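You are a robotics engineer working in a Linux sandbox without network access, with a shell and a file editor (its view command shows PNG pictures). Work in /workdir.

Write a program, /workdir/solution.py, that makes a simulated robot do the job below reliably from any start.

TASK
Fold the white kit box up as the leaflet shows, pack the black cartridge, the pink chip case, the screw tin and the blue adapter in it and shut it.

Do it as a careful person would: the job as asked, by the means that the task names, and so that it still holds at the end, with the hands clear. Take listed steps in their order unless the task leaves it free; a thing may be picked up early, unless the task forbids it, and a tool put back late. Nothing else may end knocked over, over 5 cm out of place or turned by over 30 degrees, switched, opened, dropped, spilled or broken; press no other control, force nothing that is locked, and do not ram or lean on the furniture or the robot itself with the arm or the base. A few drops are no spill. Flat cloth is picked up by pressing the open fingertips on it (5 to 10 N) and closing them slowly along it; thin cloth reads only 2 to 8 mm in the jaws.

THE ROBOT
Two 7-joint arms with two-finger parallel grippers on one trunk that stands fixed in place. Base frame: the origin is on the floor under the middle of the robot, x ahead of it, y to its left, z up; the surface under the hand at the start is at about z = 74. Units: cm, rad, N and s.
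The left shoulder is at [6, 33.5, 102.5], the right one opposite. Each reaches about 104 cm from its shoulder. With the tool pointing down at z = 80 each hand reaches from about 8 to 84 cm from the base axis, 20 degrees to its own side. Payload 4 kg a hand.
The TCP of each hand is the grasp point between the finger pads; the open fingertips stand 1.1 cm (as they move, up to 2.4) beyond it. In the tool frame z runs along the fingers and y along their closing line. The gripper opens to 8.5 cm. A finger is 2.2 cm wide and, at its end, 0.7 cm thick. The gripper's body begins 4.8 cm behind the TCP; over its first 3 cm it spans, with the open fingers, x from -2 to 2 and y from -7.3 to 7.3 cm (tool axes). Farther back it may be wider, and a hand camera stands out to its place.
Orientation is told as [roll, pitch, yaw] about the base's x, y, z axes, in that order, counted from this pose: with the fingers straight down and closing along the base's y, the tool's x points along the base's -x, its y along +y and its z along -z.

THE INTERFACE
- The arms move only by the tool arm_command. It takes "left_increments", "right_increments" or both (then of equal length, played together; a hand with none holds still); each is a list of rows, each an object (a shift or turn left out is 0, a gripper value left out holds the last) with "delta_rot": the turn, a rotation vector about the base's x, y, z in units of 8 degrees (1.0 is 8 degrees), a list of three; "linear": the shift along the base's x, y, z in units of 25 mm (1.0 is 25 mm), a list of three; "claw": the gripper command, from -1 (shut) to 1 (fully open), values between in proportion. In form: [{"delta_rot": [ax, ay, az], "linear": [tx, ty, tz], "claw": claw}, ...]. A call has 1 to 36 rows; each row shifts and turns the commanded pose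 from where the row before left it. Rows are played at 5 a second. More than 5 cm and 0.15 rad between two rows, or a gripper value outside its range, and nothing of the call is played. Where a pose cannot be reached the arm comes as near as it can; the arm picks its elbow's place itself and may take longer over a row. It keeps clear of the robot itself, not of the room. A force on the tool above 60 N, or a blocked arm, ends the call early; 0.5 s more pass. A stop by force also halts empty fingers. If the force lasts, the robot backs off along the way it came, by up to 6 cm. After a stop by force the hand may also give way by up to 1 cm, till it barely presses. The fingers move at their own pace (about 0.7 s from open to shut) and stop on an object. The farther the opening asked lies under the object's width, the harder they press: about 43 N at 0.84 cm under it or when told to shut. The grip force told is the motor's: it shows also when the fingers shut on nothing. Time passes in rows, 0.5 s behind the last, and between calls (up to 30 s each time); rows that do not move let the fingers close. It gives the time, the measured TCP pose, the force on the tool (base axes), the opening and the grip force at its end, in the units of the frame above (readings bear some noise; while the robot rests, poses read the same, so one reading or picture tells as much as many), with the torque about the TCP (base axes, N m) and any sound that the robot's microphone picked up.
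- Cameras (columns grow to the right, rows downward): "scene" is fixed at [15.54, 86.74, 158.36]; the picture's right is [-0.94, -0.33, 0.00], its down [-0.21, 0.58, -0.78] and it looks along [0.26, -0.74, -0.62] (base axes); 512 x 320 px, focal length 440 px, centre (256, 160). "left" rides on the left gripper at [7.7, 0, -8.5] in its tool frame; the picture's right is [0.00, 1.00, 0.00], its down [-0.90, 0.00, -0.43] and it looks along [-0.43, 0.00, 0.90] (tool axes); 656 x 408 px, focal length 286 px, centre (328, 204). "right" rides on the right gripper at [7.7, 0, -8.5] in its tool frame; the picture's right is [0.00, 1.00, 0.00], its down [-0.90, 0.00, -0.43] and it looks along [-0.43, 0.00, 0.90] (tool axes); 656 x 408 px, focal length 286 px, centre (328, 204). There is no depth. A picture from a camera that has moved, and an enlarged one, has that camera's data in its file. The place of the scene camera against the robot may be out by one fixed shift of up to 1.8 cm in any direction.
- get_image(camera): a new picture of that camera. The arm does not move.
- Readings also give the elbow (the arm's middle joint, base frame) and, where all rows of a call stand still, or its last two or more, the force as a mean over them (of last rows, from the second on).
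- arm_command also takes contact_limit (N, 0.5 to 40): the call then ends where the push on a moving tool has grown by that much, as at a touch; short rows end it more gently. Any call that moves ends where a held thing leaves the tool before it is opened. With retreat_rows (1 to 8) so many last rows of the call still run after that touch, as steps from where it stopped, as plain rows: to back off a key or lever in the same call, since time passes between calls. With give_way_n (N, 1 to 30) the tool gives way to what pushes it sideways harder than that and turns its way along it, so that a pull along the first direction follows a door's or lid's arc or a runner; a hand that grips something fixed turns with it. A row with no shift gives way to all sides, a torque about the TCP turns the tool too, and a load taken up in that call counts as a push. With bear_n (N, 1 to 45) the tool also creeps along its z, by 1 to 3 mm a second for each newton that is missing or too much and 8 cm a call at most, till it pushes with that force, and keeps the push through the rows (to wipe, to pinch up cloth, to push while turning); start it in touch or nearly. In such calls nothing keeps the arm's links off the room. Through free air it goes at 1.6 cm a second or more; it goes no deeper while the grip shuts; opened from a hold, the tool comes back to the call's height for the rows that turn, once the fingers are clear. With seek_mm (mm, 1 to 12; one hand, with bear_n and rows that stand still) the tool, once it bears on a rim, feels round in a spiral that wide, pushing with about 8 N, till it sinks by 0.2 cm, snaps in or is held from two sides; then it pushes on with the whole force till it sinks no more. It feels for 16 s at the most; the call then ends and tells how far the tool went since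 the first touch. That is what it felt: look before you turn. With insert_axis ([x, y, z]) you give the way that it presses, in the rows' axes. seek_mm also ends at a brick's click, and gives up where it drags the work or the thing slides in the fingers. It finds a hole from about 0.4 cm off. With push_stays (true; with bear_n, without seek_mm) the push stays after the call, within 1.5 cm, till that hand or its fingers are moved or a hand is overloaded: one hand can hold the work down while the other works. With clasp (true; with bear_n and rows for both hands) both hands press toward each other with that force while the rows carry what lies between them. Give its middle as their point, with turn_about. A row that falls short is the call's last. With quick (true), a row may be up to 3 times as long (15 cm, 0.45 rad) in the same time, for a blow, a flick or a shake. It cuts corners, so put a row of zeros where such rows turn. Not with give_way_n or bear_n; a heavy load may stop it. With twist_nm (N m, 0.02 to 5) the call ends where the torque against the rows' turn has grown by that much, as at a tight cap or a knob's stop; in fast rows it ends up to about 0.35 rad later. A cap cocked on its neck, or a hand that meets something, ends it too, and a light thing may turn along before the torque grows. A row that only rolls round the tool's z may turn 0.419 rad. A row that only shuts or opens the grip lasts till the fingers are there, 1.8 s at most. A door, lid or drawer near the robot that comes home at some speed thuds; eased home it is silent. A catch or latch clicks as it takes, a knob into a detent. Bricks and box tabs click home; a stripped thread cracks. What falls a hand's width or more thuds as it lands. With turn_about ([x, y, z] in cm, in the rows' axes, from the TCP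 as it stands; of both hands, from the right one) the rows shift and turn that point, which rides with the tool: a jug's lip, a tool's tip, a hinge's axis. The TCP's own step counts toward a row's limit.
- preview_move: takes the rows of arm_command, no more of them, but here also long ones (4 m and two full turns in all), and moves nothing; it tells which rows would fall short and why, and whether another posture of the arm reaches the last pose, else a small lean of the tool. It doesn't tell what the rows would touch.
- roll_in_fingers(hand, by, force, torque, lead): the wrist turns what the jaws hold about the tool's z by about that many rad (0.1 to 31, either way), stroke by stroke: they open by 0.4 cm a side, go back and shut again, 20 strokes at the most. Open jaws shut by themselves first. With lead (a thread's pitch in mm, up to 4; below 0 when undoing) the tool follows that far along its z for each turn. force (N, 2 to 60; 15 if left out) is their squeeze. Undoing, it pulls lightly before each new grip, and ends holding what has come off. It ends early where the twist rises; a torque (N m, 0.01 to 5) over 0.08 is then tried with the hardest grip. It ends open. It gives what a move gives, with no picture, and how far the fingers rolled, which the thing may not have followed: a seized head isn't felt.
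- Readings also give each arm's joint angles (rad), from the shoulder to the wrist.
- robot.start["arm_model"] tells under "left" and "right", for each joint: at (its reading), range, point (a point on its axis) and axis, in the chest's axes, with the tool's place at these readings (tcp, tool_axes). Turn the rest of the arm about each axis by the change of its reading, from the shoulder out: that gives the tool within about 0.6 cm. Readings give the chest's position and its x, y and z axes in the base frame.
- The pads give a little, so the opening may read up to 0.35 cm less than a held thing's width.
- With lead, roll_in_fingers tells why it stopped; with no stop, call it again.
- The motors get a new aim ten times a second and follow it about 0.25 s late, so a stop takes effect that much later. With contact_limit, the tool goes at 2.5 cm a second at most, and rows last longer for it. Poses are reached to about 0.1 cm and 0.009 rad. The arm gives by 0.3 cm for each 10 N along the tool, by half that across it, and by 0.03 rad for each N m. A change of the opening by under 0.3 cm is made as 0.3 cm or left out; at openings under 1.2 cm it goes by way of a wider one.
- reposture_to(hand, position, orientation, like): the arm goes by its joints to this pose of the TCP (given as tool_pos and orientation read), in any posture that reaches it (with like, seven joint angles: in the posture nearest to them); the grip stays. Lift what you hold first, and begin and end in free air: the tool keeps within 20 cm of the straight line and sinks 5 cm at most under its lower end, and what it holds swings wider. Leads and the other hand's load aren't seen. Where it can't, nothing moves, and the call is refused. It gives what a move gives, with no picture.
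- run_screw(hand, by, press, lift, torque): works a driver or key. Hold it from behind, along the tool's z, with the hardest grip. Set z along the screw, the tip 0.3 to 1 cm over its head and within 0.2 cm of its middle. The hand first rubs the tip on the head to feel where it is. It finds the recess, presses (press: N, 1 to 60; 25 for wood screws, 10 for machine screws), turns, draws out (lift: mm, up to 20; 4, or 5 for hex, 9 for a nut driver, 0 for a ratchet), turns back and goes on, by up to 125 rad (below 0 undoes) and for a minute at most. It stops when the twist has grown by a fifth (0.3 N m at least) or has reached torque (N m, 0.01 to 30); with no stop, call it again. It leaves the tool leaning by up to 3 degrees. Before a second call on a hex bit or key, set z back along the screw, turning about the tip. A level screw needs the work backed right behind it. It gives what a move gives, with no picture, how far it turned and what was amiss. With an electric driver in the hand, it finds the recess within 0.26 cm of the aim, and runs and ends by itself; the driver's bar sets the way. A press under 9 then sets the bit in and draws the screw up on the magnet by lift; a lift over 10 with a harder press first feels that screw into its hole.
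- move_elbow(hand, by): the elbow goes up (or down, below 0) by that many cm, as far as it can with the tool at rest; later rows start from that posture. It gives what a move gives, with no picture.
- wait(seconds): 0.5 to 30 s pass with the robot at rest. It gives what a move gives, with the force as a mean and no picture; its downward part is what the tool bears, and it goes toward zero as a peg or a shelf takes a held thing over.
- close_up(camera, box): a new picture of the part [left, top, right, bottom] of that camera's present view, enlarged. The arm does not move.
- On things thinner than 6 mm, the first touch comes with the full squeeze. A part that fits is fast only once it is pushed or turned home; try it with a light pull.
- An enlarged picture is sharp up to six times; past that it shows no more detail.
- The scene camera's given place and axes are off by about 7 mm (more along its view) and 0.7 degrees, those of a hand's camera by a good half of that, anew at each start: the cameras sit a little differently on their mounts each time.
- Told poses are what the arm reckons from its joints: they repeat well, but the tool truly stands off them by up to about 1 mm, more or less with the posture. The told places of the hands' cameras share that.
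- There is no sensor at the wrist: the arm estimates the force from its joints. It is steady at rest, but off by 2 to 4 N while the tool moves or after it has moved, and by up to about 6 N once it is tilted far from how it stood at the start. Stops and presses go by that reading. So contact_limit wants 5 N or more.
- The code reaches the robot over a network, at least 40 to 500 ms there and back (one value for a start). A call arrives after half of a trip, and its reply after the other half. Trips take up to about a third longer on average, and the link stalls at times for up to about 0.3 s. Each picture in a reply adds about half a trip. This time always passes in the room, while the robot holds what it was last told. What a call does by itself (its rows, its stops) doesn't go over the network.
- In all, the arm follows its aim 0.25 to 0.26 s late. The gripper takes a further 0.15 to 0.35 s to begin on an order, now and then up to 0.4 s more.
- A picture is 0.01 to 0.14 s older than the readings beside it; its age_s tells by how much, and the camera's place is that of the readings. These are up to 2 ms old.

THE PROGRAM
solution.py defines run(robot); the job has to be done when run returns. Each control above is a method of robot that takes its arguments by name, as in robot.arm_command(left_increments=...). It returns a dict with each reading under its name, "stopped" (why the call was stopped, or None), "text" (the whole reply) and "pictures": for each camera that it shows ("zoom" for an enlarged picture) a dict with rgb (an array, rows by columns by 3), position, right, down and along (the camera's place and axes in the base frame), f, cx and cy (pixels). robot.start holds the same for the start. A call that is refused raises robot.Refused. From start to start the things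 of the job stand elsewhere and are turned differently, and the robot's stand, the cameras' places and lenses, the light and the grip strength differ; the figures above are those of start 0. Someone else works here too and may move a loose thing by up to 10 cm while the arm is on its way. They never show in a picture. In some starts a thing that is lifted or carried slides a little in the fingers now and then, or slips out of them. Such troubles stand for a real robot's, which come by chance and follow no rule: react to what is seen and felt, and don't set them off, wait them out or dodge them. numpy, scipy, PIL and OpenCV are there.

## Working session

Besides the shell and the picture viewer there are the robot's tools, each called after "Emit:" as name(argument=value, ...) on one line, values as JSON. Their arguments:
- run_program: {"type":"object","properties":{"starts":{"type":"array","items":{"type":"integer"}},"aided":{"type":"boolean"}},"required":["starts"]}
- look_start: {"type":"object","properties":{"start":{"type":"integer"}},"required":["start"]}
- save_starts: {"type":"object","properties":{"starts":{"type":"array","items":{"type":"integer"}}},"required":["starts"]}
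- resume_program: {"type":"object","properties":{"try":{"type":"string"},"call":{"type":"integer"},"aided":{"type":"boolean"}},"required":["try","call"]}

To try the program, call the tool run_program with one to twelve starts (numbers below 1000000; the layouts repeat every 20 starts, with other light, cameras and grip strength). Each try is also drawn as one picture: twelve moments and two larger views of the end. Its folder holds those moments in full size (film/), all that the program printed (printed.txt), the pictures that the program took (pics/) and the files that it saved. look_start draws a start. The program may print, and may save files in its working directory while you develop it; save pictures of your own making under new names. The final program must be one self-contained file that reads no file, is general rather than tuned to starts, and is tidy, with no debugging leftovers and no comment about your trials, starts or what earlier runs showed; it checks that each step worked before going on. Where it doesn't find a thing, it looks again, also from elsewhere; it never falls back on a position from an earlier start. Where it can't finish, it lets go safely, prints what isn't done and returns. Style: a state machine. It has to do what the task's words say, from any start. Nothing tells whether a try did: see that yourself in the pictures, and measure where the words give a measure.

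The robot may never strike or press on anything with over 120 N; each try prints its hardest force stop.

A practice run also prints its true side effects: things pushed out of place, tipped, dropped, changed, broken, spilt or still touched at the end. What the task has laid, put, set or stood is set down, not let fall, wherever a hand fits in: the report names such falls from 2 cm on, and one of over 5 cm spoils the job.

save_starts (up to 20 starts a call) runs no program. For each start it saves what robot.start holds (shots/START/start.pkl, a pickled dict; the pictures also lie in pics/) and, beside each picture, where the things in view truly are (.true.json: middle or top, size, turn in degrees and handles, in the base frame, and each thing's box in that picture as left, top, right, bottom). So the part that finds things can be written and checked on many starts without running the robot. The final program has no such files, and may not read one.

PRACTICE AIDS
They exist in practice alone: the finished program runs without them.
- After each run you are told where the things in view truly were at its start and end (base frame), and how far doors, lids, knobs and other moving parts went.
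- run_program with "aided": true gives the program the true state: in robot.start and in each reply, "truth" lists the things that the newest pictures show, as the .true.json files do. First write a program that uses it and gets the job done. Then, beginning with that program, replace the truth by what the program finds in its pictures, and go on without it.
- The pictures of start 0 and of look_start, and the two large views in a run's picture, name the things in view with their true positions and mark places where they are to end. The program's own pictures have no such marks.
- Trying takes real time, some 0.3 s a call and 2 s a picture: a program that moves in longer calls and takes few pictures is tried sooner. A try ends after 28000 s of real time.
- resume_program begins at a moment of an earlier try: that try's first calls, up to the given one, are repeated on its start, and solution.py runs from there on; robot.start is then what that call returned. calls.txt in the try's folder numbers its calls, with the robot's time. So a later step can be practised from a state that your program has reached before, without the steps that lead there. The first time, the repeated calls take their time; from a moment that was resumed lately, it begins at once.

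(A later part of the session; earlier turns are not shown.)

```bash
cd /workdir; cat src/1_base.py src/2_*.py
```

```text
"""Fold the flat kit box, pack its four parts and shut it.

Lengths are in cm, angles in degrees, heights above the table. The box frame has its origin
in the middle of the box's floor, u toward the lid and v to the left of that.

A hand's pose is (x, y, z, azimuth, lean, gap): where its fingertips are, the direction in which
its camera stands out, how far its body leans that way, and how far the fingers are open.
"""
from contextlib import suppress
from itertools import product

import cv2
import numpy as np
from scipy.spatial.transform import Rotation

TABLE = 74.0
HANDS = ('left', 'right')
SIDE = {'left': 1, 'right': -1}
OTHER = {'left': 'right', 'right': 'left'}


class Trouble(Exception):
    """A step did not go as it should."""


class Slip(Trouble):
    """Something has left the fingers."""


def sin(degrees):
    return np.sin(np.radians(degrees))


def cos(degrees):
    return np.cos(np.radians(degrees))


def heading(degrees):
    return np.stack([cos(degrees), sin(degrees)], -1)


def bearing(vector):
    return np.degrees(np.arctan2(vector[..., 1], vector[..., 0]))


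def wrap(degrees, period=360):
    return (degrees + period / 2) % period - period / 2


def length(vector):
    return np.linalg.norm(vector, axis=-1)


def placed(pose, points):
    """Points of the frame (x, y, turn) in the base frame; any further coordinate stays."""
    pose, points = np.asarray(pose, float), np.asarray(points, float)
    c, s = cos(pose[..., 2]), sin(pose[..., 2])
    u, v = points[..., 0], points[..., 1]
    x, y = pose[..., 0] + c * u - s * v, pose[..., 1] + s * u + c * v
    rest = [np.broadcast_to(points[..., k], x.shape) for k in range(2, points.shape[-1])]
    return np.stack([x, y] + rest, -1)


def local(pose, points):
    """Base-frame points (x, y) in the frame (x, y, turn)."""
    pose = np.asarray(pose, float)
    offset = np.asarray(points, float)[..., :2] - pose[..., :2]
    return placed(pose * [0, 0, -1], offset)


# ------------------------------------------------------------------------------------ the arms

FINGER = 1.1            # half the width of a finger
FULL_GAP = 8.5
TIP_TO_WRIST = 33.35
UPPER_ARM, FOREARM = 42.1, 31.4
SHOULDER = {hand: np.array([6.0, 33.5 * SIDE[hand], 102.5 - TABLE]) for hand in HANDS}
TOOL_DOWN = np.diag([-1.0, 1.0, -1.0])
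ELBOW_SWING = np.array([-0.55, 0, -1, 0, 0.75, 0, -0.6])    # how the joints turn as an elbow swings outward


def tool_axes(azimuth, lean):
    c, s, cl, sl = cos(azimuth), sin(azimuth), cos(lean), sin(lean)
    return np.array([[cl * c, s, -sl * c], [cl * s, -c, -sl * s], [-sl, 0.0, -cl]])


def tip_beyond_tcp(gap):
    return np.sqrt(5.75 ** 2 - (gap / 2 - 0.56) ** 2) - 3.32


def tool_up(pose):
    azimuth, lean = pose[..., 3], pose[..., 4]
    return np.stack([sin(lean) * cos(azimuth), sin(lean) * sin(azimuth), cos(lean)], -1)


def wrist_of(pose):
    return pose[..., :3] + TIP_TO_WRIST * tool_up(pose)


def elbow_of(hand, pose):
    """Where the elbow settles for a pose: above the line to the wrist and a little outward."""
    span = wrist_of(pose) - SHOULDER[hand]
    distance = length(span)[..., None]
    along = span / distance
    foot = np.minimum((distance ** 2 + UPPER_ARM ** 2 - FOREARM ** 2) / (2 * distance), UPPER_ARM)
    out = np.array([0.0, 0.3 * SIDE[hand], 1.0])
    out = out - (along @ out)[..., None] * along
    return SHOULDER[hand] + foot * along + np.sqrt(UPPER_ARM ** 2 - foot ** 2) * out / length(out)[..., None]


def strain(hand, pose):
    """0 for a pose that the arm takes with ease; it grows as the arm nears its limits."""
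    wrist = wrist_of(pose)
    distance = length(wrist - SHOULDER[hand])
    forearm = elbow_of(hand, pose) - wrist
    bend = np.degrees(np.arccos(np.clip(np.sum(forearm * tool_up(pose), -1) / length(forearm), -1, 1)))
    excess = [distance - 69.5, 27.5 - distance, (bend - 106) / 3, 15 - length(wrist[..., :2])]
    return np.maximum(excess, 0).sum(0)


def room_between(poses):
    """How near the middle lines of the two arms come to each other, with the hands in these poses."""
    joints = {hand: (SHOULDER[hand], elbow_of(hand, pose), wrist_of(pose), pose[..., :3]) for hand, pose in poses.items()}
    rooms = []
    for hand, (_, elbow, wrist, _) in joints.items():
        other = joints[OTHER[hand]]
        for point, (start, end) in product((wrist, (wrist + elbow) / 2), zip(other, other[1:])):
            share = np.sum((point - start) * (end - start), -1) / length(end - start) ** 2
            rooms.append(length(point - start - np.clip(share, 0, 1)[..., None] * (end - start)))
    return np.min(rooms, 0)


def roll_room(hand, pose):
    """How far the hand is from the end of its roll, where its camera points at the elbow."""
    return np.abs(wrap(pose[..., 3] - bearing(elbow_of(hand, pose) - wrist_of(pose))))


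def within_reach(hand, pose):
    """The pose, drawn toward the shoulder at the same height if it lies too far out."""
    span = wrist_of(pose) - SHOULDER[hand]
    share = min(np.sqrt(72 ** 2 - span[2] ** 2) / length(span[:2]), 1)
    return pose + np.r_[(share - 1) * span[:2], 0, 0, 0, 0]


def altered(pose, **values):
    pose = np.array(pose, float)
    for key, value in values.items():
        pose[('x', 'y', 'z', 'azimuth', 'lean', 'gap').index(key)] = value
    return pose


class Arms:
    """Moves the fingertips along straight lines and keeps track of what has been commanded."""

    def __init__(self, robot):
        self.robot = robot
        self.reading = robot.start
        self.pose, self.sent = {}, {}
        self.missed = {hand: [] for hand in HANDS}      # poses at which a hand fell short
        self.clicks = 0
        for hand in HANDS:
            self.adopt_reading(hand, min(self.gap(hand), FULL_GAP))

    def gap(self, hand):
        return float(self.reading[hand + '_grip_width'])

    def force(self, hand):
        return np.array(self.reading[hand + '_force'], float)

    def tcp(self, hand):
        axes = Rotation.from_euler('xyz', self.reading[hand + '_orientation']).as_matrix() @ TOOL_DOWN
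        return np.array(self.reading[hand + '_tool_pos']) - [0, 0, TABLE], axes

    def tip(self, hand):
        point, axes = self.tcp(hand)
        return point + axes[:, 2] * tip_beyond_tcp(self.gap(hand))

    def strain(self, hand, pose):
        """A pose's strain, and more of it near where this hand has fallen short before."""
        offsets = [length(wrist_of(pose) - wrist_of(missed)) + 0.05 * np.abs(wrap(pose[..., 3] - missed[3]))
                   for missed in self.missed[hand]]
        return strain(hand, pose) + sum(5 * np.maximum(1 - offset / 14, 0) for offset in offsets)

    def adopt_reading(self, hand, gap):
        point, axes = self.sent[hand] = self.tcp(hand)
        azimuth = np.degrees(np.arctan2(axes[0, 1], -axes[1, 1]))
        lean = np.degrees(np.arcsin(-axes[2, 0]))
        self.pose[hand] = np.r_[point + axes[:, 2] * tip_beyond_tcp(gap), azimuth, lean, gap]

    def row_to(self, hand, pose):
        axes = tool_axes(pose[3], pose[4])
        point = pose[:3] - axes[:, 2] * tip_beyond_tcp(pose[5])
        last_point, last_axes = self.sent[hand]
        self.pose[hand], self.sent[hand] = pose, (point, axes)
        turn = np.degrees(Rotation.from_matrix(axes @ last_axes.T).as_rotvec())
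        return {'linear': ((point - last_point) / 2.5).tolist(), 'delta_rot': (turn / 8).tolist(),
                'claw': float(np.clip(2 * pose[5] / FULL_GAP - 1, -1, 1))}

    def move(self, paths, step=3.0, dwell=0.0, touch=None, turn=8.0, exact=True):
        """Lead each hand through its list of poses, by `step` cm and `turn` degrees a row.

        The lists are played together. With `touch` (N) the move ends at a contact and returns True.
        Unless it has to be `exact`, it may also end where a hand falls short of a pose.
        """
        last = {hand: self.pose[hand] for hand in paths}
        track = []
        for index in range(max(len(path) for path in paths.values())):
            change = {}
            for hand, path in paths.items():
                change[hand] = np.array(path[min(index, len(path) - 1)], float) - last[hand]
                change[hand][3] = wrap(change[hand][3])
            count = max(max(length(c[:3]) / step, length(c[3:5]) / turn, 1) for c in change.values())
            count = int(np.ceil(count - 1e-6))
            track += [{hand: last[hand] + change[hand] * k / count for hand in paths} for k in range(1, count + 1)]
            last = track[-1]
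        track += [last] * int(round(5 * dwell))
        options = {'contact_limit': touch} if touch else {}
        for first in range(0, len(track), 36):
            rows = {hand + '_increments': [self.row_to(hand, poses[hand]) for poses in track[first:first + 36]]
                    for hand in paths}
            if self.play(rows, options, exact):
                return True
        return False

    def play(self, rows, options, exact):
        hands = [hand for hand in HANDS if hand + '_increments' in rows]
        try:
            self.reading = self.robot.arm_command(**rows, **options)
        except self.robot.Refused as refusal:
            for hand in hands:
                self.adopt_reading(hand, self.pose[hand][5])
            raise Trouble(f'a move was refused ({refusal})')
        text, stopped = self.reading['text'], self.reading['stopped']
        self.clicks += sum(line.count('click') for line in text.splitlines() if line.startswith('heard'))
        short = [hand for hand in hands if f'{hand} hand out of reach' in text]
        for hand in hands if stopped or short else ():
            self.adopt_reading(hand, self.pose[hand][5])
        if short and exact:
            self.missed[short[0]].append(self.pose[short[0]])
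            raise Trouble(f'the {short[0]} hand could not reach its pose')
        if stopped and not options:
            raise (Slip if 'left the tool' in stopped else Trouble)(f'a move was stopped ({stopped})')
        return bool(stopped or short)

    def lower(self, goals, touch=10):
        """Go down slowly to these poses, at which nothing should touch the hands."""
        if self.move({hand: [goal] for hand, goal in goals.items()}, step=0.5, dwell=0.2, touch=touch):
            raise Trouble('a hand met something on its way down')

    def set_gap(self, hand, gap):
        self.move({hand: [altered(self.pose[hand], gap=gap)]}, dwell=0.8)

    def lift(self, height, hands=HANDS):
        """Draw the hands straight up; one after the other where the arms are in each other's way."""
        for group in [hands] + 2 * [[hand] for hand in hands]:
            low = [hand for hand in group if self.pose[hand][2] < height - 0.3]
            if low:
                self.move({hand: [altered(self.pose[hand], z=height)] for hand in low}, step=3.0, exact=False)
                self.catch_up(low)
        if min(self.pose[hand][2] for hand in hands) < 7:
            raise Trouble('a hand cannot be lifted clear')

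    def catch_up(self, hands):
        """Go on from where these free hands are, if that is not where they were sent."""
        for hand in hands:
            if length(self.tcp(hand)[0] - self.sent[hand][0]) > 0.3:
                self.adopt_reading(hand, self.pose[hand][5])

    def swing_elbow_out(self, hand):
        """Take an elbow that points inward out of the other arm's way, with the hand staying where it is."""
        joints = np.array(self.reading[hand + '_joint angles'])
        if joints[2] > -0.25:
            like = joints + (joints[2] + 0.6) * ELBOW_SWING
            with suppress(self.robot.Refused):
                self.reading = self.robot.reposture_to(hand=hand, position=self.reading[hand + '_tool_pos'],
                                                       orientation=self.reading[hand + '_orientation'], like=like.tolist())
                self.adopt_reading(hand, self.pose[hand][5])

    def last_joint(self, hand, goal, turn):
        """The angle that the hand's last joint will have when it has gone to a pose with this turn."""
        elbow = np.array(self.reading[hand + '_elbow']) - [0, 0, TABLE]
        swing = wrap(bearing(elbow_of(hand, goal) - wrist_of(goal)) - bearing(elbow - wrist_of(self.pose[hand])))
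        return np.degrees(self.reading[hand + '_joint angles'][6]) - SIDE[hand] * (turn - swing)

    def roll_to(self, hand, goal):
        """The turn that brings the hand to a pose without passing the end of its last joint."""
        turn = wrap(goal[3] - self.pose[hand][3])
        joint = self.last_joint(hand, goal, turn)
        return turn - SIDE[hand] * (wrap(joint - 12) + 12 - joint)

    def waiting_pose(self, hand, poses, height):
        """An easy pose for this hand that leaves the other one room to go through these poses."""
        now, side = self.pose[hand], SIDE[hand]
        aside = max(np.max(side * np.array(poses)[:, 1]) + 32, side * now[1], 10)
        pose = altered(now, x=np.clip(now[0], 36, 52), y=side * aside, z=max(now[2], height), lean=0)
        joint = self.last_joint(hand, pose, 0)
        return altered(pose, azimuth=now[3] + side * (joint - np.clip(joint, -120, 120)))

    def make_way(self, hand, poses):
        """Take the other hand out of the way if this one would come near it in these poses."""
        other = OTHER[hand]
        goal = self.waiting_pose(other, poses, self.pose[other][2])
        if abs(goal[1] - self.pose[other][1]) > 3:
            self.move({other: [goal]}, step=4.4)

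    def travel(self, goals, height, middle):
        """Bring the hands over to new poses at a safe height, turning them on their own sides.

        `middle` is the y that divides these sides. A hand without a goal waits on its side.
        """
        self.lift(height)
        goals = {hand: within_reach(hand, np.array(goal, float)) for hand, goal in goals.items()}
        paths = {}
        for hand in HANDS:
            now, side = self.pose[hand], SIDE[hand]
            goal = goals[hand] if hand in goals else self.waiting_pose(hand, [(0, middle), goals[OTHER[hand]][:2]], height)
            turn = self.roll_to(hand, goal)
            start, end = (np.array([np.clip(pose[0], 36, 56), side * max(side * middle + 22, side * pose[1]),
                                    max(pose[2], height), now[3] + turned, 0, goal[5]])
                          for pose, turned in ((now, np.clip(turn, -15, 15)), (goal, turn)))
            near = abs(turn) < 20 and length(goal[:2] - now[:2]) < 8
            paths[hand] = [] if near else list(np.linspace(start, end, 4)) if hand in goals else [goal]
            paths[hand] += [goal]
        self.move(paths, step=4.4, dwell=0.2, exact=False)
        self.catch_up(HANDS)
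        if any(length(self.pose[hand][:3] - goal[:3]) > 1 or abs(wrap(self.pose[hand][3] - goal[3])) > 10
               for hand, goal in goals.items()):
            self.move({hand: [path[-1]] for hand, path in paths.items()}, dwell=0.2)
```

```bash
cd /workdir; cat src/3_box.py; sed -n 1,330p src/4_eyes.py
```

```text
# ------------------------------------------------------------------------------------- the box

CARD = 0.3              # thickness of the card
WALL = 4.3              # from a wall's foot crease to its top crease
FLOOR_U, FLOOR_V = 7.41, 8.65
SIDE_HEIGHT = 4.35
EAR_U = 7.06
WALL_TOP, INNER_WALL = 0.69, 4.15
LID, LID_V = 13.81, 8.22
FLAP = 3.44
FLAP_U = FLOOR_U + WALL + LID
FRONT_RIM = (-7.06, 4.6)    # u and height of the finished front wall's top


def mirrored(outline):
    return [(u, -v) for u, v in outline[::-1]]


def symmetric(outline):
    return outline + mirrored(outline)


def make_panels():
    """name: (parent, point on its crease, crease axis, outline), all as they lie in the flat blank."""
    panels = {
        'floor': (None, (0, 0), (0, 1), symmetric([(7.41, 8.65), (-7.41, 8.65)])),
        'front wall': ('floor', (-7.41, 0), (0, 1), symmetric([(-7.41, 8.9), (-11.71, 8.9)])),
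        'wall top': ('front wall', (-11.71, 0), (0, 1), symmetric([(-11.71, 8.45), (-12.4, 8.45)])),
        'inner wall': ('wall top', (-12.4, 0), (0, 1), symmetric([(-12.4, 8.45), (-16.55, 8.2)])),
        'back wall': ('floor', (7.41, 0), (0, -1), symmetric([(11.71, 8.72), (7.41, 8.72)])),
        'lid': ('back wall', (11.71, 0), (0, -1), symmetric([(25.52, 8.25), (11.71, 8.25)])),
        'lid flap': ('lid', (25.52, 0), (0, -1), symmetric([(28.95, 6.6), (25.52, 7.8)]))}
    for side in HANDS:
        sign = SIDE[side]
        flip = list if sign > 0 else mirrored
        panels[side + ' side'] = ('floor', (0, sign * FLOOR_V), (sign, 0),
                                  flip([(-7.06, 8.65), (7.06, 8.65), (7.06, 13.0), (-7.06, 13.0)]))
        panels[side + ' front ear'] = (side + ' side', (-EAR_U, 0), (0, 1), flip(
            [(-7.06, 9.0), (-7.06, 12.85), (-10.7, 12.85), (-12.7, 11.85), (-12.7, 9.0)]))
        panels[side + ' back ear'] = (side + ' side', (EAR_U, 0), (0, -1), flip(
            [(7.06, 9.0), (12.15, 9.0), (12.15, 11.85), (10.15, 12.85), (7.06, 12.85)]))
        panels[side + ' lid wing'] = ('lid', (0, sign * LID_V), (sign, 0), flip(
            [(12.35, 8.22), (24.95, 8.22), (23.55, 11.72), (16.3, 11.72), (14.0, 10.5), (13.1, 9.75), (12.5, 8.95)]))
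    return panels


PANELS = make_panels()
CREASES = list(PANELS)[1:]
LOCKED = {'left side': 90, 'right side': 90, 'left front ear': 90, 'right front ear': 90,
          'front wall': 89, 'wall top': 88, 'inner wall': 91}
SHUT = {'back wall': 89, 'lid': 92}
RAISED = {'back wall': 46, 'lid': 42, 'lid flap': 31}      # where the creases of the standing lid spring back to


def panel_frames(angle):
    """name: (rotation, shift) that take a panel from its place in the blank to its place in the box."""
    frames = {}
    for name, (parent, point, axis, _) in PANELS.items():
        outer, shift = frames[parent] if parent else (np.eye(3), np.array([0, 0, CARD / 2]))
        cross = np.array([[0, 0, axis[1]], [0, 0, -axis[0]], [-axis[1], axis[0], 0]])
        turn = np.eye(3) + sin(angle[name]) * cross + (1 - cos(angle[name])) * cross @ cross
        point = np.array([*point, 0.0])
        frames[name] = outer @ turn, shift + outer @ (point - turn @ point)
    return frames


def along_path(corners, spacing):
    """Points on the straight lines through these corners, at most `spacing` apart."""
    corners = np.asarray(corners, float)
    legs = [np.linspace(a, b, int(length((b - a)[:3]) / spacing) + 1, endpoint=False) for a, b in zip(corners, corners[1:])]
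    return np.concatenate(legs + [corners[-1:]])


class Box:
    """What is known of the box: its pose (x, y, turn) and the angle of each crease."""

    def __init__(self, pose=None, angle=()):
        self.pose = pose
        self.angle = {**dict.fromkeys(PANELS, 0.0), **dict(angle)}

    def points(self):
        """Points on the edges of all panels, in the box frame."""
        return np.concatenate([along_path(PANELS[name][3] + PANELS[name][3][:1], 0.8) @ turn[:, :2].T + shift
                               for name, (turn, shift) in panel_frames(self.angle).items()])

    def top(self):
        return self.points()[:, 2].max()

    def holds(self, part):
        return bool(self.front_locked() and np.all(np.abs(local(self.pose, part)) < [6.5, 8]))

    def front_edge_height(self):
        slopes = np.cumsum([self.angle[name] for name in ('front wall', 'wall top', 'inner wall')])
        return sin(slopes) @ [WALL, WALL_TOP, INNER_WALL] + 4 * (slopes[-1] > 90)

    def front_locked(self):
        return self.angle['front wall'] > 80 and self.angle['wall top'] + self.angle['inner wall'] > 165

    def lid_down(self):
        return self.angle['back wall'] + self.angle['lid'] < 30

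    def flap_tucked(self):
        return self.angle['back wall'] + self.angle['lid'] > 168

    def is_shut(self):
        return self.angle['back wall'] + self.angle['lid'] > 179


def lid_point(back, lid, reach):
    """(u, z) on the lid's outer face, `reach` from its crease, at these angles of back wall and lid."""
    crease = np.array([FLOOR_U, CARD / 2]) + WALL * heading(back)
    return crease + reach * heading(back + lid) + CARD / 2 * heading(back + lid - 90)


def flap_edge(back, lid, flap):
    """(u, z) of the flap's outer edge, at these angles of back wall, lid and flap."""
    slopes = np.cumsum([back, lid, flap])
    return np.dot([WALL, LID, FLAP], heading(slopes)) + [FLOOR_U, CARD / 2] + CARD / 2 * heading(slopes[-1] - 90)


def curl_point(front, curl, reach):
    """(-u, z) of a finger's lower edge that bears on the inner wall, `reach` from its crease.

    `front` is the front wall's angle, and `curl` how much further the inner wall is turned.
    """
    inner = front + curl
    crease = (np.array([FLOOR_U, CARD / 2]) + WALL * heading(front)
              + WALL_TOP * heading(front + min(90, 0.7 * curl)) + CARD / 2 * heading(inner - 90))
    point, edge = crease + reach * heading(inner), crease + INNER_WALL * heading(inner)
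    return max(point[0], edge[0]), point[1]


# The parts: width (across which they are gripped), length, height, and their place (u, v) in the box.
PARTS = {'black cartridge': ((4.6, 5.8, 1.8), (-2.5, 3.0)),
         'pink chip case': ((3.8, 5.6, 2.0), (3.4, -3.5)),
         'screw tin': ((4.4, 4.4, 2.1), (3.5, 3.1)),
         'blue adapter': ((3.4, 5.4, 1.7), (-2.8, -3.6))}
ROUND_PART = 'screw tin'
GRIP_HEIGHT = 0.5       # of the fingertips above a part's foot


# -------------------------------------------------------------------------------------- seeing

WOOD = (0.26, -0.40)    # usual log(red / green) and log(blue / green) of the table top
WORKPLACE = (57, 0), (45, 58)   # middle and half size of the part of the table that is searched
MARK_SPACING = 0.9      # of the marks along the box's edges
COLOURS = ('wood', 'pale', 'pink', 'maybe pink', 'red', 'blue')
TIN_RIM = 2.1 * heading(np.arange(0, 360, 10.0))
# The other parts' tops: half its length and width, its colour, and the same for its label.
TOPS = {'black cartridge': ((2.9, 2.3), None, (1.75, 1.95), 'red'),
        'pink chip case': ((2.8, 1.9), 'maybe pink', (1.15, 1.57), 'pale'),
        'blue adapter': ((2.1, 1.68), 'blue', (1.12, 1.37), 'pale')}


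def ramp(value, zero, one):
    return np.clip((value - zero) / (one - zero), 0, 1)


def blurred(image, sigma):
    return cv2.GaussianBlur(image, (0, 0), sigma)


def unit(vector):
    return vector / np.maximum(length(vector), 1e-9)[..., None]


def turned_left(vector):
    return np.stack([-vector[..., 1], vector[..., 0]], -1)


def doubled(direction):
    """A unit vector at twice its angle, which is the same for a line's two directions."""
    x, y = direction[..., 0], direction[..., 1]
    return np.stack([x * x - y * y, 2 * x * y], -1)


def sample(image, pixels):
    """The image's values at these (column, row) places; zero outside."""
    flat = pixels.reshape(-1, 2).astype(np.float32)
    grid = np.concatenate([flat, np.zeros((1000 - len(flat) % 1000, 2), np.float32)]).reshape(-1, 1000, 2)
    values = cv2.remap(image, grid, None, cv2.INTER_LINEAR)
    return values.reshape((-1,) + image.shape[2:])[:len(flat)].reshape(pixels.shape[:-1] + image.shape[2:])


def colour_slopes(shades):
    """How the colours change along the columns and along the rows."""
    return [cv2.Sobel(shades, cv2.CV_32F, *order, scale=1 / 8) for order in ((1, 0), (0, 1))]


def edge_energy(shades):
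    """For each pixel the doubled direction across its edge, times the edge's energy, and that energy."""
    x, y = colour_slopes(shades)
    return np.dstack([(x * x - y * y).sum(2), (2 * x * y).sum(2), (x * x + y * y).sum(2)])


def edge_field(energy, sigma, faint=0.018):
    """The doubled direction across the strongest edge within about `sigma` pixels; near zero without one."""
    near = blurred(energy, sigma)
    return near[..., :2] / (near[..., 2:] + faint ** 2 * (0.35 + 0.65 / sigma))


def thin_edges(energy):
    """The doubled direction across the sharp edges, on lines one pixel wide; less for faint edges."""
    across = np.sqrt(length(energy[..., :2]))
    slopes = 2000 * across[..., None] * heading(bearing(energy) / 2)
    lines = cv2.Canny(*np.moveaxis(slopes.astype(np.int16), 2, 0), 15, 25, L2gradient=True) > 0
    return unit(energy[..., :2]) * (lines * ramp(across - 0.8 * blurred(across, 2.5), 0.006, 0.02))[..., None]


def within(outline, points):
    """Whether points lie inside a convex outline."""
    corners = np.array(outline, float)
    normals = turned_left(np.roll(corners, -1, 0) - corners)
    sides = points @ normals.T - np.sum(corners * normals, 1)
    return np.all(sides > 0, -1) | np.all(sides < 0, -1)


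def edge_marks(outline, spacing):
    """Points spread over the sides of an outline, and each side's direction."""
    points, directions = [], []
    for start, end in zip(np.array(outline, float), np.roll(outline, -1, 0)):
        count = int(np.ceil(length(end - start) / spacing))
        points += [start + (end - start) * (k + 0.5) / count for k in range(count)]
        directions += [unit(end - start)] * count
    return np.array(points), np.array(directions)


def make_box_marks():
    """Points on both faces of all cut edges and creases: panel, place and direction in the blank, whether on a crease."""
    marks = []
    for index, (name, (parent, _, _, outline)) in enumerate(PANELS.items()):
        for point, direction in zip(*edge_marks(outline, MARK_SPACING)):
            inward = turned_left(direction) * (1 if within(outline, point + 0.01 * turned_left(direction)) else -1)
            beyond = [other for other, panel in PANELS.items() if within(panel[3], point - 0.03 * inward)]
            if beyond in ([], [parent]):
                marks += [(index, [*(point + face * inward * len(beyond)), face], [*direction, 0], bool(beyond))
                          for face in (CARD / 2, -CARD / 2)]
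    return [np.array(column) for column in zip(*marks)]


MARK_PANEL, MARK_PLACE, MARK_DIRECTION, MARK_ON_CREASE = make_box_marks()


def box_marks(pose, angle):
    """Where the marks on the box's edges are in the base frame, and their directions."""
    turns, shifts = (np.array(column)[MARK_PANEL] for column in zip(*panel_frames(angle).values()))
    return (placed(pose, np.einsum('nij,nj->ni', turns, MARK_PLACE) + shifts),
            placed(np.multiply(pose, [0, 0, 1]), np.einsum('nij,nj->ni', turns, MARK_DIRECTION)))


def box_solids(box):
    """The corners of those panels that stand up."""
    corners = [placed(box.pose, np.array(PANELS[name][3]) @ turn[:, :2].T + shift)
               for name, (turn, shift) in panel_frames(box.angle).items()]
    return [panel for panel in corners if panel[:, 2].max() > 2]


def hidden_by_box(box, eye, points):
    """Whether a panel lies between these points and the eye."""
    points, eye = np.c_[local(box.pose, points), points[:, 2]], np.r_[local(box.pose, eye), eye[2]]
    hidden = np.zeros(len(points), bool)
    for name, (turn, shift) in panel_frames(box.angle).items():
        start, ray = (points - shift) @ turn, (eye - points) @ turn
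        share = (np.array([[0.1], [-0.1]]) - start[:, 2]) / (ray[:, 2] + 1e-9)
        crossing = start[:, :2] + share[..., None] * ray[:, :2]
        hidden |= np.any((share > 0) & (share < 1) & within(PANELS[name][3], crossing), 0)
    return hidden


def part_marks(name, pose, floor=0.0):
    """Points round a part's top and round its label in the base frame, and their directions."""
    corners = np.array([(1, 1), (-1, 1), (-1, -1), (1, -1)])
    outlines = [TIN_RIM] if name == ROUND_PART else [half * corners for half in TOPS[name][::2]]
    points, directions = (np.concatenate(column) for column in zip(*[edge_marks(outline, 0.45) for outline in outlines]))
    return (placed(pose, np.c_[points, np.full(len(points), floor + PARTS[name][0][2])]),
            placed(np.multiply(pose, [0, 0, 1]), np.c_[directions, np.zeros(len(points))]))


def hand_solids(arms, hand, own):
    """Corner points of convex solids that together cover a hand, as its `own` camera or the other one sees it."""
    half, tip = arms.gap(hand) / 2, tip_beyond_tcp(arms.gap(hand))
    point, axes = arms.tcp(hand)
    solids = [[(x * wide, side * y, z) for x in (-1, 1) for wide, y, z in section] for side in (-1, 1) for section in (
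        [(1.5, half - 0.35, tip + 0.35), (1.5, half + 1.1, tip + 0.35), (1.5, half - 0.35, tip - 4.2),
         (1.2, half + 1.7, tip - 0.6), (1.2, half + 1.7, tip - 4.2)],
        [(1.5, half - 0.2, tip - 3.9), (1.5, half + 3.1, tip - 4.2), (2.2, 0.3, -7.5), (1.6, 6.8, -7.0)])]
    if not own:
        solids += [[(x, y, z) for x in (-5, 10.5) for y in (-4.8, 4.8) for z in (-7.5, -34)]]
    return [point + np.array(solid) @ axes.T for solid in solids]


class View:
    """A picture from a hand's camera, with what is read from it."""

    def __init__(self, hand, picture, mount, wood):
        self.hand, self.mount = hand, mount
        self.eye = np.array(picture['position']) - [0, 0, TABLE]
        self.axes = np.array([picture['right'], picture['down'], picture['along']])
        self.focus, self.centre = picture['f'], np.array([picture['cx'], picture['cy']]) - 0.5
        red, green, blue = np.moveaxis(np.log(blurred(picture['rgb'].astype(np.float32), 0.7) + 8), 2, 0)
        self.tint = blurred(np.dstack([red - green, blue - green]), 0.7)
        light = (red + green + blue) / 3
        self.shades = np.dstack([np.log(np.exp(light) + 25), 1.2 * self.tint])
        self.energy = blurred(edge_energy(self.shades), 0.6)
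        self.lines = thin_edges(self.energy)
        self.fields = {}
        self.clear = np.zeros(light.shape, np.float32)
        self.clear[4:-4, 4:-4] = 1
        self.light = light - np.percentile(light, 70)
        self.glare = ramp(np.exp(red) - 8, 244, 252)
        self.balance(wood)

    def balance(self, wood):
        """Sort the pixels by their colour, as compared with the table's. In glare a thing may be redder than it shows."""
        a, b = np.moveaxis(self.tint - np.float32(wood), 2, 0)
        redder = a + 0.3 * self.glare
        pinks = [ramp(b, 0.1, 0.18) * ramp(r + b, 0.18, 0.28) * ramp(r, -0.16, -0.08) * ramp(self.light, -1.2, -0.9)
                 for r in (a, redder)]
        wooden = ramp(a, 0.15, 0.09) * ramp(redder, -0.15, -0.09) * ramp(np.abs(b), 0.19, 0.12)
        pale = ramp(b, 0.06, 0.14) * ramp(b, 0.58, 0.5) * ramp(a, 0, -0.06) * ramp(a, -0.46, -0.38)
        self.colours = dict(zip(COLOURS, (wooden * ramp(self.light, -1.5, -1.2), pale * ramp(self.light, -1.0, -0.7), *pinks,
                                          ramp(a, 0.14, 0.26) * ramp(a - b, -0.1, 0.05), ramp(b, 0.45, 0.55))))

    def in_camera(self, points):
        turn = Rotation.from_rotvec(np.radians(self.mount[3:])).as_matrix()
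        return ((points - self.eye) @ self.axes.T - self.mount[:3]) @ turn

    def project(self, points):
        seen = self.in_camera(points)
        return self.centre + self.focus * seen[..., :2] / np.maximum(seen[..., 2:], 0.05)

    def clear_of(self, solids):
        """The part of the picture that these solids leave free."""
        clear = self.clear.copy()
        for corners in solids:
            if self.in_camera(corners)[:, 2].min() > 0.5:
                cv2.fillConvexPoly(clear, cv2.convexHull(self.project(corners).astype(np.int32)), 0)
        return clear

    def shows(self, points):
        return (sample(self.clear, self.project(points)) > 0.99) & (self.in_camera(points)[..., 2] > 3)

    def overlooks(self, place):
        """Whether this place on the table is seen from near by and well from above."""
        return length(place[:2] - self.eye[:2]) < min(1.3 * self.eye[2], 35)

    def normals(self, points, directions):
        return unit(turned_left(self.project(points + 0.05 * directions) - self.project(points)))

    def evidence(self, points, directions, sigma):
        """Near 1 where the picture has an edge of this direction within about `sigma` pixels, else near 0."""
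        if sigma not in self.fields:
            self.fields[sigma] = blurred(self.lines * self.clear[..., None], sigma) * 2.5 * sigma
        field = sample(self.fields[sigma], self.project(points))
        agreement = np.sum(field * doubled(self.normals(points, directions)), -1)
        return np.clip(agreement, 0, 1)

    def shares(self, points, directions):
        """A weight for each mark such that a piece of an edge in the picture counts once, however many marks lie on it."""
        pixels = self.project(points).astype(np.float32)
        spans = self.project(points + MARK_SPACING * directions).astype(np.float32) - pixels
        size, along = length(spans), unit(spans)
        ahead, aside = (np.abs(axes @ pixels.T - np.sum(axes * pixels, 1)[:, None]) for axes in (along, turned_left(along)))
        overlap = ramp(ahead, size[:, None] + 0.1, 0) * ramp(aside, 5, 1.5) * (along @ along.T) ** 4
        return length(np.cross(directions, unit(points - self.eye))) / np.maximum(overlap.sum(1), 1)

    def nearest_edges(self, points, directions, reach):
        """For each point the normal in the picture, the pixel of the best edge within `reach`, and how clear it is."""
        pixels, normals = self.project(points), self.normals(points, directions)
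        steps = np.arange(-2 * reach - 1, 2 * reach + 1.1, 0.5)
        energy = sample(self.energy, pixels[:, None] + steps[:, None] * normals[:, None])
        across = np.sqrt(np.maximum(np.sum(energy[..., :2] * doubled(normals)[:, None], -1), 0))
        before, middle, after = across[:, :-2], across[:, 1:-1], across[:, 2:]
        merit = (middle >= np.maximum(before, after)) * middle / (middle + 0.03) * np.exp(-0.5 * (steps[1:-1] / reach) ** 2)
        best = np.arange(len(points)), merit.argmax(1)
        between = 0.25 * (after - before)[best] / np.maximum((2 * middle - before - after)[best], 1e-6)
        found = pixels + (steps[1:-1][best[1]] + np.clip(between, -0.25, 0.25))[:, None] * normals
        return normals, found, (merit[best] > 0) * ramp(middle[best], 0.008, 0.035)


class Map:
    """What the views show at one height over a part of the table, as seen from above."""

    def __init__(self, views, middle, half_size, cell, height, solids=()):
        steps = [np.arange(-half, half, cell) + centre for centre, half in zip(middle, half_size)]
        self.cell, self.points = cell, np.stack(np.meshgrid(*steps, indexing='ij'), -1)
        points = np.dstack([self.points, np.full(self.points.shape[:2], height)])
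        total, weight = np.zeros(points.shape[:2] + (len(COLOURS) + 3,), np.float32), np.zeros(points.shape[:2], np.float32)
        for view in views:
            pixels, ray = view.project(points), view.eye - points
            seen = (sample(view.clear_of(solids), pixels) > 0.99) & (view.in_camera(points)[..., 2] > 3)
            share = cv2.erode(seen.astype(np.float32), np.ones((5, 5))) * (ray[..., 2] / length(ray)) ** 3 / ray[..., 2]
            energy = edge_energy(blurred(sample(view.shades, pixels), 0.7))
            layers = [sample(view.colours[colour], pixels) for colour in COLOURS]
            total += share[..., None] * np.dstack(layers + [edge_field(energy, 1.3, 0.025)[..., ::-1] * [1, -1],
                                                            ramp(np.sqrt(blurred(energy[..., 2], 1.0)), 0.02, 0.06)])
            weight += share
        self.layers = dict(zip(COLOURS + ('skew edge', 'straight edge', 'busy'),
                               np.moveaxis(total / np.maximum(weight, 1e-9)[..., None], 2, 0)))
        self.layers['seen'] = (weight > 0).astype(np.float32)

    def mean(self, layer, offsets, factors=1.0):
        """For each cell the mean of a layer over these offsets from it, as far as they are seen."""
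        cells = np.round(offsets[:, :2] / self.cell).astype(int)
        size = np.abs(cells).max()

        def total(image, weights):
            kernel = np.zeros((2 * size + 1,) * 2, np.float32)
            np.add.at(kernel, tuple((cells + size).T), weights)
            return cv2.filter2D(image, -1, kernel, borderType=cv2.BORDER_CONSTANT)
        return total(self.layers[layer], factors) / np.maximum(total(self.layers['seen'], 1.0), 0.5 * len(cells))

    def mean_edge(self, offsets, directions):
        straight, skew = doubled(turned_left(directions[:, :2])).T
        return self.mean('straight edge', offsets, straight) + self.mean('skew edge', offsets, skew)

    def best(self, score, turns):
        """The five poses (x, y, turn), well apart, at which `score(turn)` is highest, each with its score."""
        scores = np.array([score(np.array([0, 0, turn])) for turn in turns])
        peaks, found = scores.max(0), []
        for _ in range(5):
            cell = np.unravel_index(peaks.argmax(), peaks.shape)
            found.append((np.r_[self.points[cell], turns[scores[:, cell[0], cell[1]].argmax()]], peaks[cell]))
            peaks[length(self.points - self.points[cell]) < 3] = 0
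        return found

    def find_blank(self):
        outline, directions = (column[~MARK_ON_CREASE] for column in box_marks((0, 0, 0), Box().angle))
        spots = area_points([(-20, 32, 16)], 1.0)
        inside = np.any([within(panel[3], spots) for panel in PANELS.values()], 0)

        def score(pose):
            card, around = placed(pose, spots[inside]), placed(pose, spots[~inside])
            return (self.mean('pale', card) - self.mean('wood', card) + 0.3 * self.mean('wood', around)
                    + self.mean_edge(placed(pose, outline), placed(pose, directions)))
        return self.best(score, np.arange(-180, 180, 4.0))[0]

    def find_part(self, name):
        if name == ROUND_PART:
            return self.find_tin()
        top, colour, label, label_colour = TOPS[name]
        spots = area_points([(-top[0], top[0], top[1])], 0.2)
        on_label = np.all(np.abs(spots) < np.subtract(label, 0.15), 1)
        on_top = np.any(np.abs(spots) > np.add(label, 0.15), 1) & np.all(np.abs(spots) < np.subtract(top, 0.1), 1)
        zones = [(label_colour, on_label), ('busy', on_label)] + [(colour, on_top)] * bool(colour)

        def score(pose):
            likeness = np.prod([ramp(self.mean(layer, placed(pose, spots[zone])), 0.1, 0.7) for layer, zone in zones], 0)
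            return likeness * self.mean_edge(*part_marks(name, pose))
        return self.best(score, np.arange(0, 180, 15.0))

    def find_tin(self):
        """The tin mirrors the room, so it is known by its round rim, with print inside it and calm round about."""
        ring = heading(np.arange(0, 360, 10.0))
        coloured = sum(self.mean(colour, 1.8 * ring) for colour in ('pink', 'red', 'blue'))
        likeness = (ramp(self.mean('busy', 0.5 * ring), 0.1, 0.5) * ramp(coloured, 0.5, 0.2)
                    * ramp(self.mean('busy', 3.2 * ring), 1.0, 0.5) * ramp(self.mean('wood', 3.4 * ring), -0.6, 0.4))
        return self.best(lambda pose: likeness * self.mean_edge(*part_marks(ROUND_PART, pose)), [0.0])


class Match:
    """The marks on a thing's edges, as they are placed by some values that are adjusted to a few views."""

    def __init__(self, views, box):
        self.views, self.box = views, box

    def marks(self):
        return box_marks(self.box.pose, self.box.angle)

    def visible(self, view, points, chosen=True):
        shown = chosen & view.shows(points)
```

```bash
cd /workdir; sed -n 330,640p src/4_eyes.py
```

```text
        shown = chosen & view.shows(points)
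        shown[shown] = ~hidden_by_box(self.box, view.eye, points[shown])
        return shown

    def tally(self, sigma=1.5):
        """How many marks are found on the pictures' edges, and how many should be."""
        points, directions = self.marks()
        found = count = 0.0
        for view in self.views:
            shown = self.visible(view, points)
            shares = view.shares(points[shown], directions[shown])
            found += shares @ view.evidence(points[shown], directions[shown], sigma)
            count += shares.sum()
        return found, count

    def quality(self, sigma=1.5):
        found, count = self.tally(sigma)
        return found / max(count, 1)

    def fit(self, adopt, values, spread, reaches=(3, 2, 1.5, 1.2), trust=0.05):
        """Have `adopt` take over the values that put the marks on the edges; each may change by about its `spread`."""
        start, values = np.array(values, float), np.array(values, float)
        for reach in reaches:
            points, directions = self.marks()
            shown = [self.visible(view, points) for view in self.views]
            edges = [view.nearest_edges(points[chosen], directions[chosen], reach)
                     for view, chosen in zip(self.views, shown)]

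            def misses(trial):
                adopt(trial)
                moved = self.marks()[0]
                return np.concatenate([np.sum((view.project(moved[chosen]) - found) * normals, -1)
                                       for view, chosen, (normals, found, _) in zip(self.views, shown, edges)])
            miss, step = misses(values), np.zeros(len(values))
            slopes = np.transpose([misses(values + nudge) - miss for nudge in 0.01 * np.eye(len(values))]) / 0.01
            clearness = np.concatenate([edge[2] for edge in edges])
            for _ in range(4):
                weight = trust * clearness / (1 + (2 * (miss + slopes @ step) / reach) ** 2) ** 2
                step = -np.linalg.solve((slopes.T * weight) @ slopes + np.diag(1 / np.square(spread)),
                                        slopes.T @ (weight * miss) + (values - start) / np.square(spread))
            values = values + step
            adopt(values)


class BoxMatch(Match):
    BY_CHANCE = 0.2     # the evidence from which on a mark speaks for a match
    CURLS = along_path([(0, 0), (44, 8), (44, 76), (88, 91)], 4)    # wall top and inner wall, as they spring back
    CHAINS = {('front wall', 'wall top', 'inner wall'): [(front, *curl) for front, curl in product(range(0, 91, 3), CURLS)],
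              ('back wall', 'lid'): list(product(range(0, 91, 3), range(0, 95, 2)))}

    def __init__(self, views, pose, angle):
        super().__init__(views, Box(pose, angle))

    def visible(self, view, points):
        bent = np.abs([self.box.angle[name] for name in PANELS])[MARK_PANEL] > 25
        return super().visible(view, points, bent | ~MARK_ON_CREASE)

    def score(self, sigma=1.5):
        found, count = self.tally(sigma)
        return found - self.BY_CHANCE * count

    def search_pose(self, shift=1.5, turn=6.0, count=11, sigma=3):
        """Try shifts and turns up to these sizes about the middle of what is in view."""
        points, directions = self.marks()
        shown = [np.flatnonzero(self.visible(view, points))[::3] for view in self.views]
        if sum(map(len, shown)):
            middle = np.r_[points[np.concatenate(shown), :2].mean(0), 0]
            shares = np.stack(np.meshgrid(*[np.linspace(-1, 1, count)] * 3), -1).reshape(count, -1, 1, 3)
            steps = shares * [shift, shift, turn]
            scores = [sum(view.evidence(placed(group + middle, points[chosen] - middle),
                                        placed(group * [0, 0, 1], directions[chosen]), sigma).sum(1)
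                          for view, chosen in zip(self.views, shown)) for group in steps]
            step = steps.reshape(-1, 3)[np.argmax(scores * (1 - 0.05 * length(shares[:, :, 0])))]
            self.box.pose = placed(step + middle, self.box.pose - middle) + [0, 0, step[2]]

    def search_chain(self, chain):
        """Search creases that hang on one another together: first roughly, by the marks on their own panels."""
        own = np.isin(MARK_PANEL, [list(PANELS).index(name) for name in chain])
        angles = [{**self.box.angle, **dict(zip(chain, trial))} for trial in self.CHAINS[chain]]
        points, directions = np.moveaxis([np.array(box_marks(self.box.pose, angle))[:, own] for angle in angles], 1, 0)
        rough = sum(np.sum((view.evidence(points, directions, 3) - self.BY_CHANCE) * view.shows(points), 1)
                    for view in self.views)
        matches = [self] + [BoxMatch(self.views, self.box.pose, angles[index]) for index in np.argsort(-rough)[:40]]
        self.box = max(matches, key=lambda match: match.score(2) + 2 * (match is self)).box

    def search_creases(self, names):
        for chain in self.CHAINS:
            if set(chain) <= set(names):
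                self.search_chain(chain)
        for name in names:
            angle, scores = self.box.angle, []
            trials = np.r_[angle[name], np.arange(-30 * ('ear' in name), 112, 1.5 if name in ('back wall', 'lid') else 3.5)]
            for angle[name] in trials:
                scores.append(self.score(2) - 2 * ramp(abs(angle[name] - trials[0]), 0, 30))
            angle[name] = trials[np.argmax(scores)]

    def refine(self, creases=()):
        def adopt(values):
            self.box.pose = values[:3]
            self.box.angle.update(zip(creases, values[3:]))
        self.fit(adopt, np.r_[self.box.pose, [self.box.angle[name] for name in creases]],
                 [0.25, 0.25, 0.8] + [3] * len(creases))

    def calibrate(self, mounts):
        """Adjust the pose together with the way the cameras sit on the hands."""
        def adopt(values):
            self.box.pose = values[:3]
            mounts['left'][:], mounts['right'][:] = values[3:].reshape(2, 6)
        self.fit(adopt, np.r_[self.box.pose, mounts['left'], mounts['right']], [1, 1, 3] + [0.3] * 12,
                 (6, 5, 4, 3, 2, 1.5, 1.2, 1), trust=0.3)


class PartMatch(Match):
    def __init__(self, views, box, name, pose, floor):
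        super().__init__(views, box)
        self.name, self.pose, self.floor = name, pose, floor

    def marks(self):
        return part_marks(self.name, self.pose, self.floor)

    def refine(self):
        def adopt(values):
            self.pose = values
        self.fit(adopt, self.pose, [0.3, 0.3, 8], (5, 3, 2, 1.5), trust=0.3)


class Table:
    """Where the table ends, and where it is covered by things that are not the job's."""

    def __init__(self):
        self.front = self.map = self.covered = None
        self.things = np.zeros((0, 3))

    def note(self, views, box, parts):
        if self.front is None:
            self.front = placed(box.pose, box.points())[:, 0].min()
        self.map = Map(views, *WORKPLACE, 0.5, 0.0, box_solids(box))
        points, layers = self.map.points, self.map.layers
        ours = area_distance(footprint(box), local(box.pose, points)) < 1
        for part in parts.values():
            ours |= length(points - part[:2]) < 5
        self.covered = (blurred(layers['wood'], 1.5) < 0.4) & (points[..., 0] > self.front) & ~ours
        inner = cv2.erode(self.covered.astype(np.uint8), np.ones((7, 7))) > 0
        standing = points[inner & (layers['busy'] > 0.4)][::2]
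        self.things = np.c_[standing, np.full(len(standing), 5.0)]

    def taken(self, points):
        cells = np.round((points[..., :2] - self.map.points[0, 0]) / self.map.cell).astype(int)
        return self.covered[tuple(np.moveaxis(np.clip(cells, 0, np.subtract(self.covered.shape, 1)), -1, 0))]


class Eyes:
    """Keeps the box and the parts where the hands' cameras show them."""

    # x, y (toward the hand's own side), azimuth and lean of the poses from which the table is surveyed
    SURVEY = ((36, 20, 180, 0), (60, 16, 180, -5), (48, 22, 90, 0), (56, 20, 0, -10))
    ASIDE = (0, 12, -6)     # how much farther to the side these poses are from one survey to the next
    DOUBTFUL, LOST = 0.68, 0.4      # a match of less quality may be a wrong one, and is none

    def __init__(self, robot, arms, box):
        self.robot, self.arms, self.box = robot, arms, box
        self.mounts = {hand: np.zeros(6) for hand in HANDS}
        self.wood = dict.fromkeys(HANDS, WOOD)
        self.parts, self.in_sight, self.table = {}, set(), Table()
        self.surveys = 0

    def views(self, hands=HANDS):
        views = []
        for hand in hands:
            view = View(hand, self.robot.get_image(camera=hand)['pictures'][hand], self.mounts[hand], self.wood[hand])
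            view.clear = view.clear_of(hand_solids(self.arms, hand, True) + hand_solids(self.arms, OTHER[hand], False))
            views.append(view)
        return views

    def survey(self):
        """Look over the whole table; while a part is missing, once more from other places."""
        for _ in self.ASIDE:
            aside, views = self.ASIDE[self.surveys % len(self.ASIDE)], []
            self.surveys += 1
            for x, y, azimuth, lean in self.SURVEY:
                poses = {hand: (x, SIDE[hand] * (y + aside), 24, SIDE[hand] * azimuth, lean, 0) for hand in HANDS}
                self.arms.travel(poses, 24, 0)
                views += self.views()
            self.take_stock(views)
            if len(self.parts) == len(PARTS):
                break

    def take_stock(self, views):
        if self.box.pose is None:
            self.find_blank(views)
        else:
            self.find_box(views)
        self.in_sight = set()
        for name in PARTS:
            self.follow_part(views, name, everywhere=True)
        self.table.note(views, self.box, self.parts)

    def learn_wood(self, views):
        """The table's colour as each camera shows it: the warmest of the colours that cover much of the pictures."""
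        for hand in HANDS:
            own = [view for view in views if view.hand == hand]
            tints = np.concatenate([view.tint[(view.clear > 0) & (view.light > -0.6)][::20] for view in own])
            tints = tints[length(tints - WOOD) < 0.4]
            warmth = tints[:, 0] - tints[:, 1]
            self.wood[hand] = np.median(tints[warmth >= np.percentile(warmth, 60)], 0)
            for radius in (0.15, 0.12, 0.08):
                self.wood[hand] = np.median(tints[length(tints - self.wood[hand]) < radius], 0)
            for view in own:
                view.balance(self.wood[hand])

    def find_blank(self, views):
        self.learn_wood(views)
        match = BoxMatch(views, Map(views, *WORKPLACE, 0.6, CARD).find_blank()[0], self.box.angle)
        match.search_pose()
        match.calibrate(self.mounts)
        self.adopt(match)

    def find_box(self, views):
        match = BoxMatch(views, self.box.pose, self.box.angle)
        match.search_pose(13, 45, 31, sigma=5)
        match.search_pose()
        match.refine()
        match.search_creases([name for name in CREASES if not (self.box.front_locked() and name in LOCKED)])
        match.refine(CREASES)
        self.adopt(match)

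    def follow_box(self, views, expected, widely=False):
        """Take the best of three guesses: all is as expected, or nearly so, or the creases are nearly as they were."""
        box, creases = self.box, [name for name in CREASES if name in expected]
        guesses = [({**box.angle, **expected}, moved) for moved in (False, True)] + [(box.angle, True)] * bool(expected)
        matches = []
        for angle, moved in guesses:
            match = BoxMatch(views, box.pose, angle)
            if moved and widely:
                match.search_pose(4, 20, 19, sigma=4)
            if moved:
                match.search_pose()
            match.refine(creases)
            match.search_creases(creases * moved)
            match.refine(creases)
            matches.append((match.score() - 3 * moved, match))
        best = max(matches, key=lambda pair: pair[0])[1]
        if expected and not widely and best.quality(3) < self.DOUBTFUL:
            self.follow_box(views, expected, widely=True)
        elif expected or best.tally()[1] > 25:
            self.adopt(best)

    def adopt(self, match):
        if match.quality(3) < self.LOST:
            raise Trouble('the box is not seen where it should be')
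        self.move_box(match.box.pose)
        self.box.angle = {**match.box.angle, **(LOCKED if match.box.front_locked() else {})}

    def move_box(self, pose):
        """What lies in the box moves with it."""
        for name, part in self.parts.items():
            if self.box.holds(part):
                self.parts[name] = np.r_[placed(pose, local(self.box.pose, part)), part[2] + pose[2] - self.box.pose[2]]
        self.box.pose = pose

    def find_part(self, views, name, region, least, floor=0.0):
        """The pose of a part that matches with at `least` this merit in a region (middle, half size), or None."""
        scene = Map(views, *region, 0.2, floor + PARTS[name][0][2], box_solids(self.box))
        others = [self.parts[other][:2] for other in self.in_sight - {name}]
        best = least, None
        for pose, score in scene.find_part(name):
            if score > 0.15 and all(length(pose[:2] - other) > 3 for other in others):
                match = PartMatch(views, self.box, name, pose, floor)
                match.refine()
                best = max(best, (np.sqrt(score) * match.quality(), match.pose), key=lambda pair: pair[0])
        return best[1]

    def follow_part(self, views, name, everywhere=False):
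        """Look for a part at its last place and, if it is not there, round about."""
        last, pose = self.parts.get(name), None
        least = 0.42 if name == ROUND_PART else 0.3     # other round things are easily taken for the tin
        if last is not None:
            match = PartMatch(views, self.box, name, last, CARD * self.box.holds(last))
            near = [view for view in views if view.overlooks(last) and match.visible(view, match.marks()[0]).mean() > 0.7]
            if not near:
                return
            pose = self.find_part(near, name, (last[:2], (4, 4)), 0.75 * least, match.floor)
        if pose is None:
            pose = self.find_part(views, name, WORKPLACE if everywhere else (last[:2], (16, 16)), least)
            if pose is not None and not everywhere and self.table.taken(pose[:2] + 3 * TIN_RIM).mean() > 0.6:
                return
        if pose is not None:
            self.parts[name] = pose
            self.in_sight.add(name)
        elif everywhere and last is not None and not self.box.holds(last):
            del self.parts[name]

    def look(self, expected=None):
        """Bring the box and the parts up to date; `expected` holds the angles of creases that have been worked on."""
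        views = self.views()
        self.follow_box(views, expected or {})
        self.in_sight = set()
        for name in list(self.parts):
            self.follow_part(views, name)

    def hold_picture(self, hand, name):
        """The edges round the middle of a held part's label."""
        view, = self.views([hand])
        label = self.arms.tip(hand) + [0, 0, PARTS[name][0][2] - GRIP_HEIGHT]
        return cv2.getRectSubPix(np.sqrt(view.energy[..., 2]), (101, 201), tuple(view.project(label)))

    def has_slid(self, hand, name, before):
        """Whether the label is no longer where it was between the fingers."""
        likeness = cv2.matchTemplate(self.hold_picture(hand, name), before[76:-76, 26:-26], cv2.TM_CCOEFF_NORMED)
        return likeness[68:-68, 18:-18].max() < max(likeness.max() - 0.15, 0.55)
```

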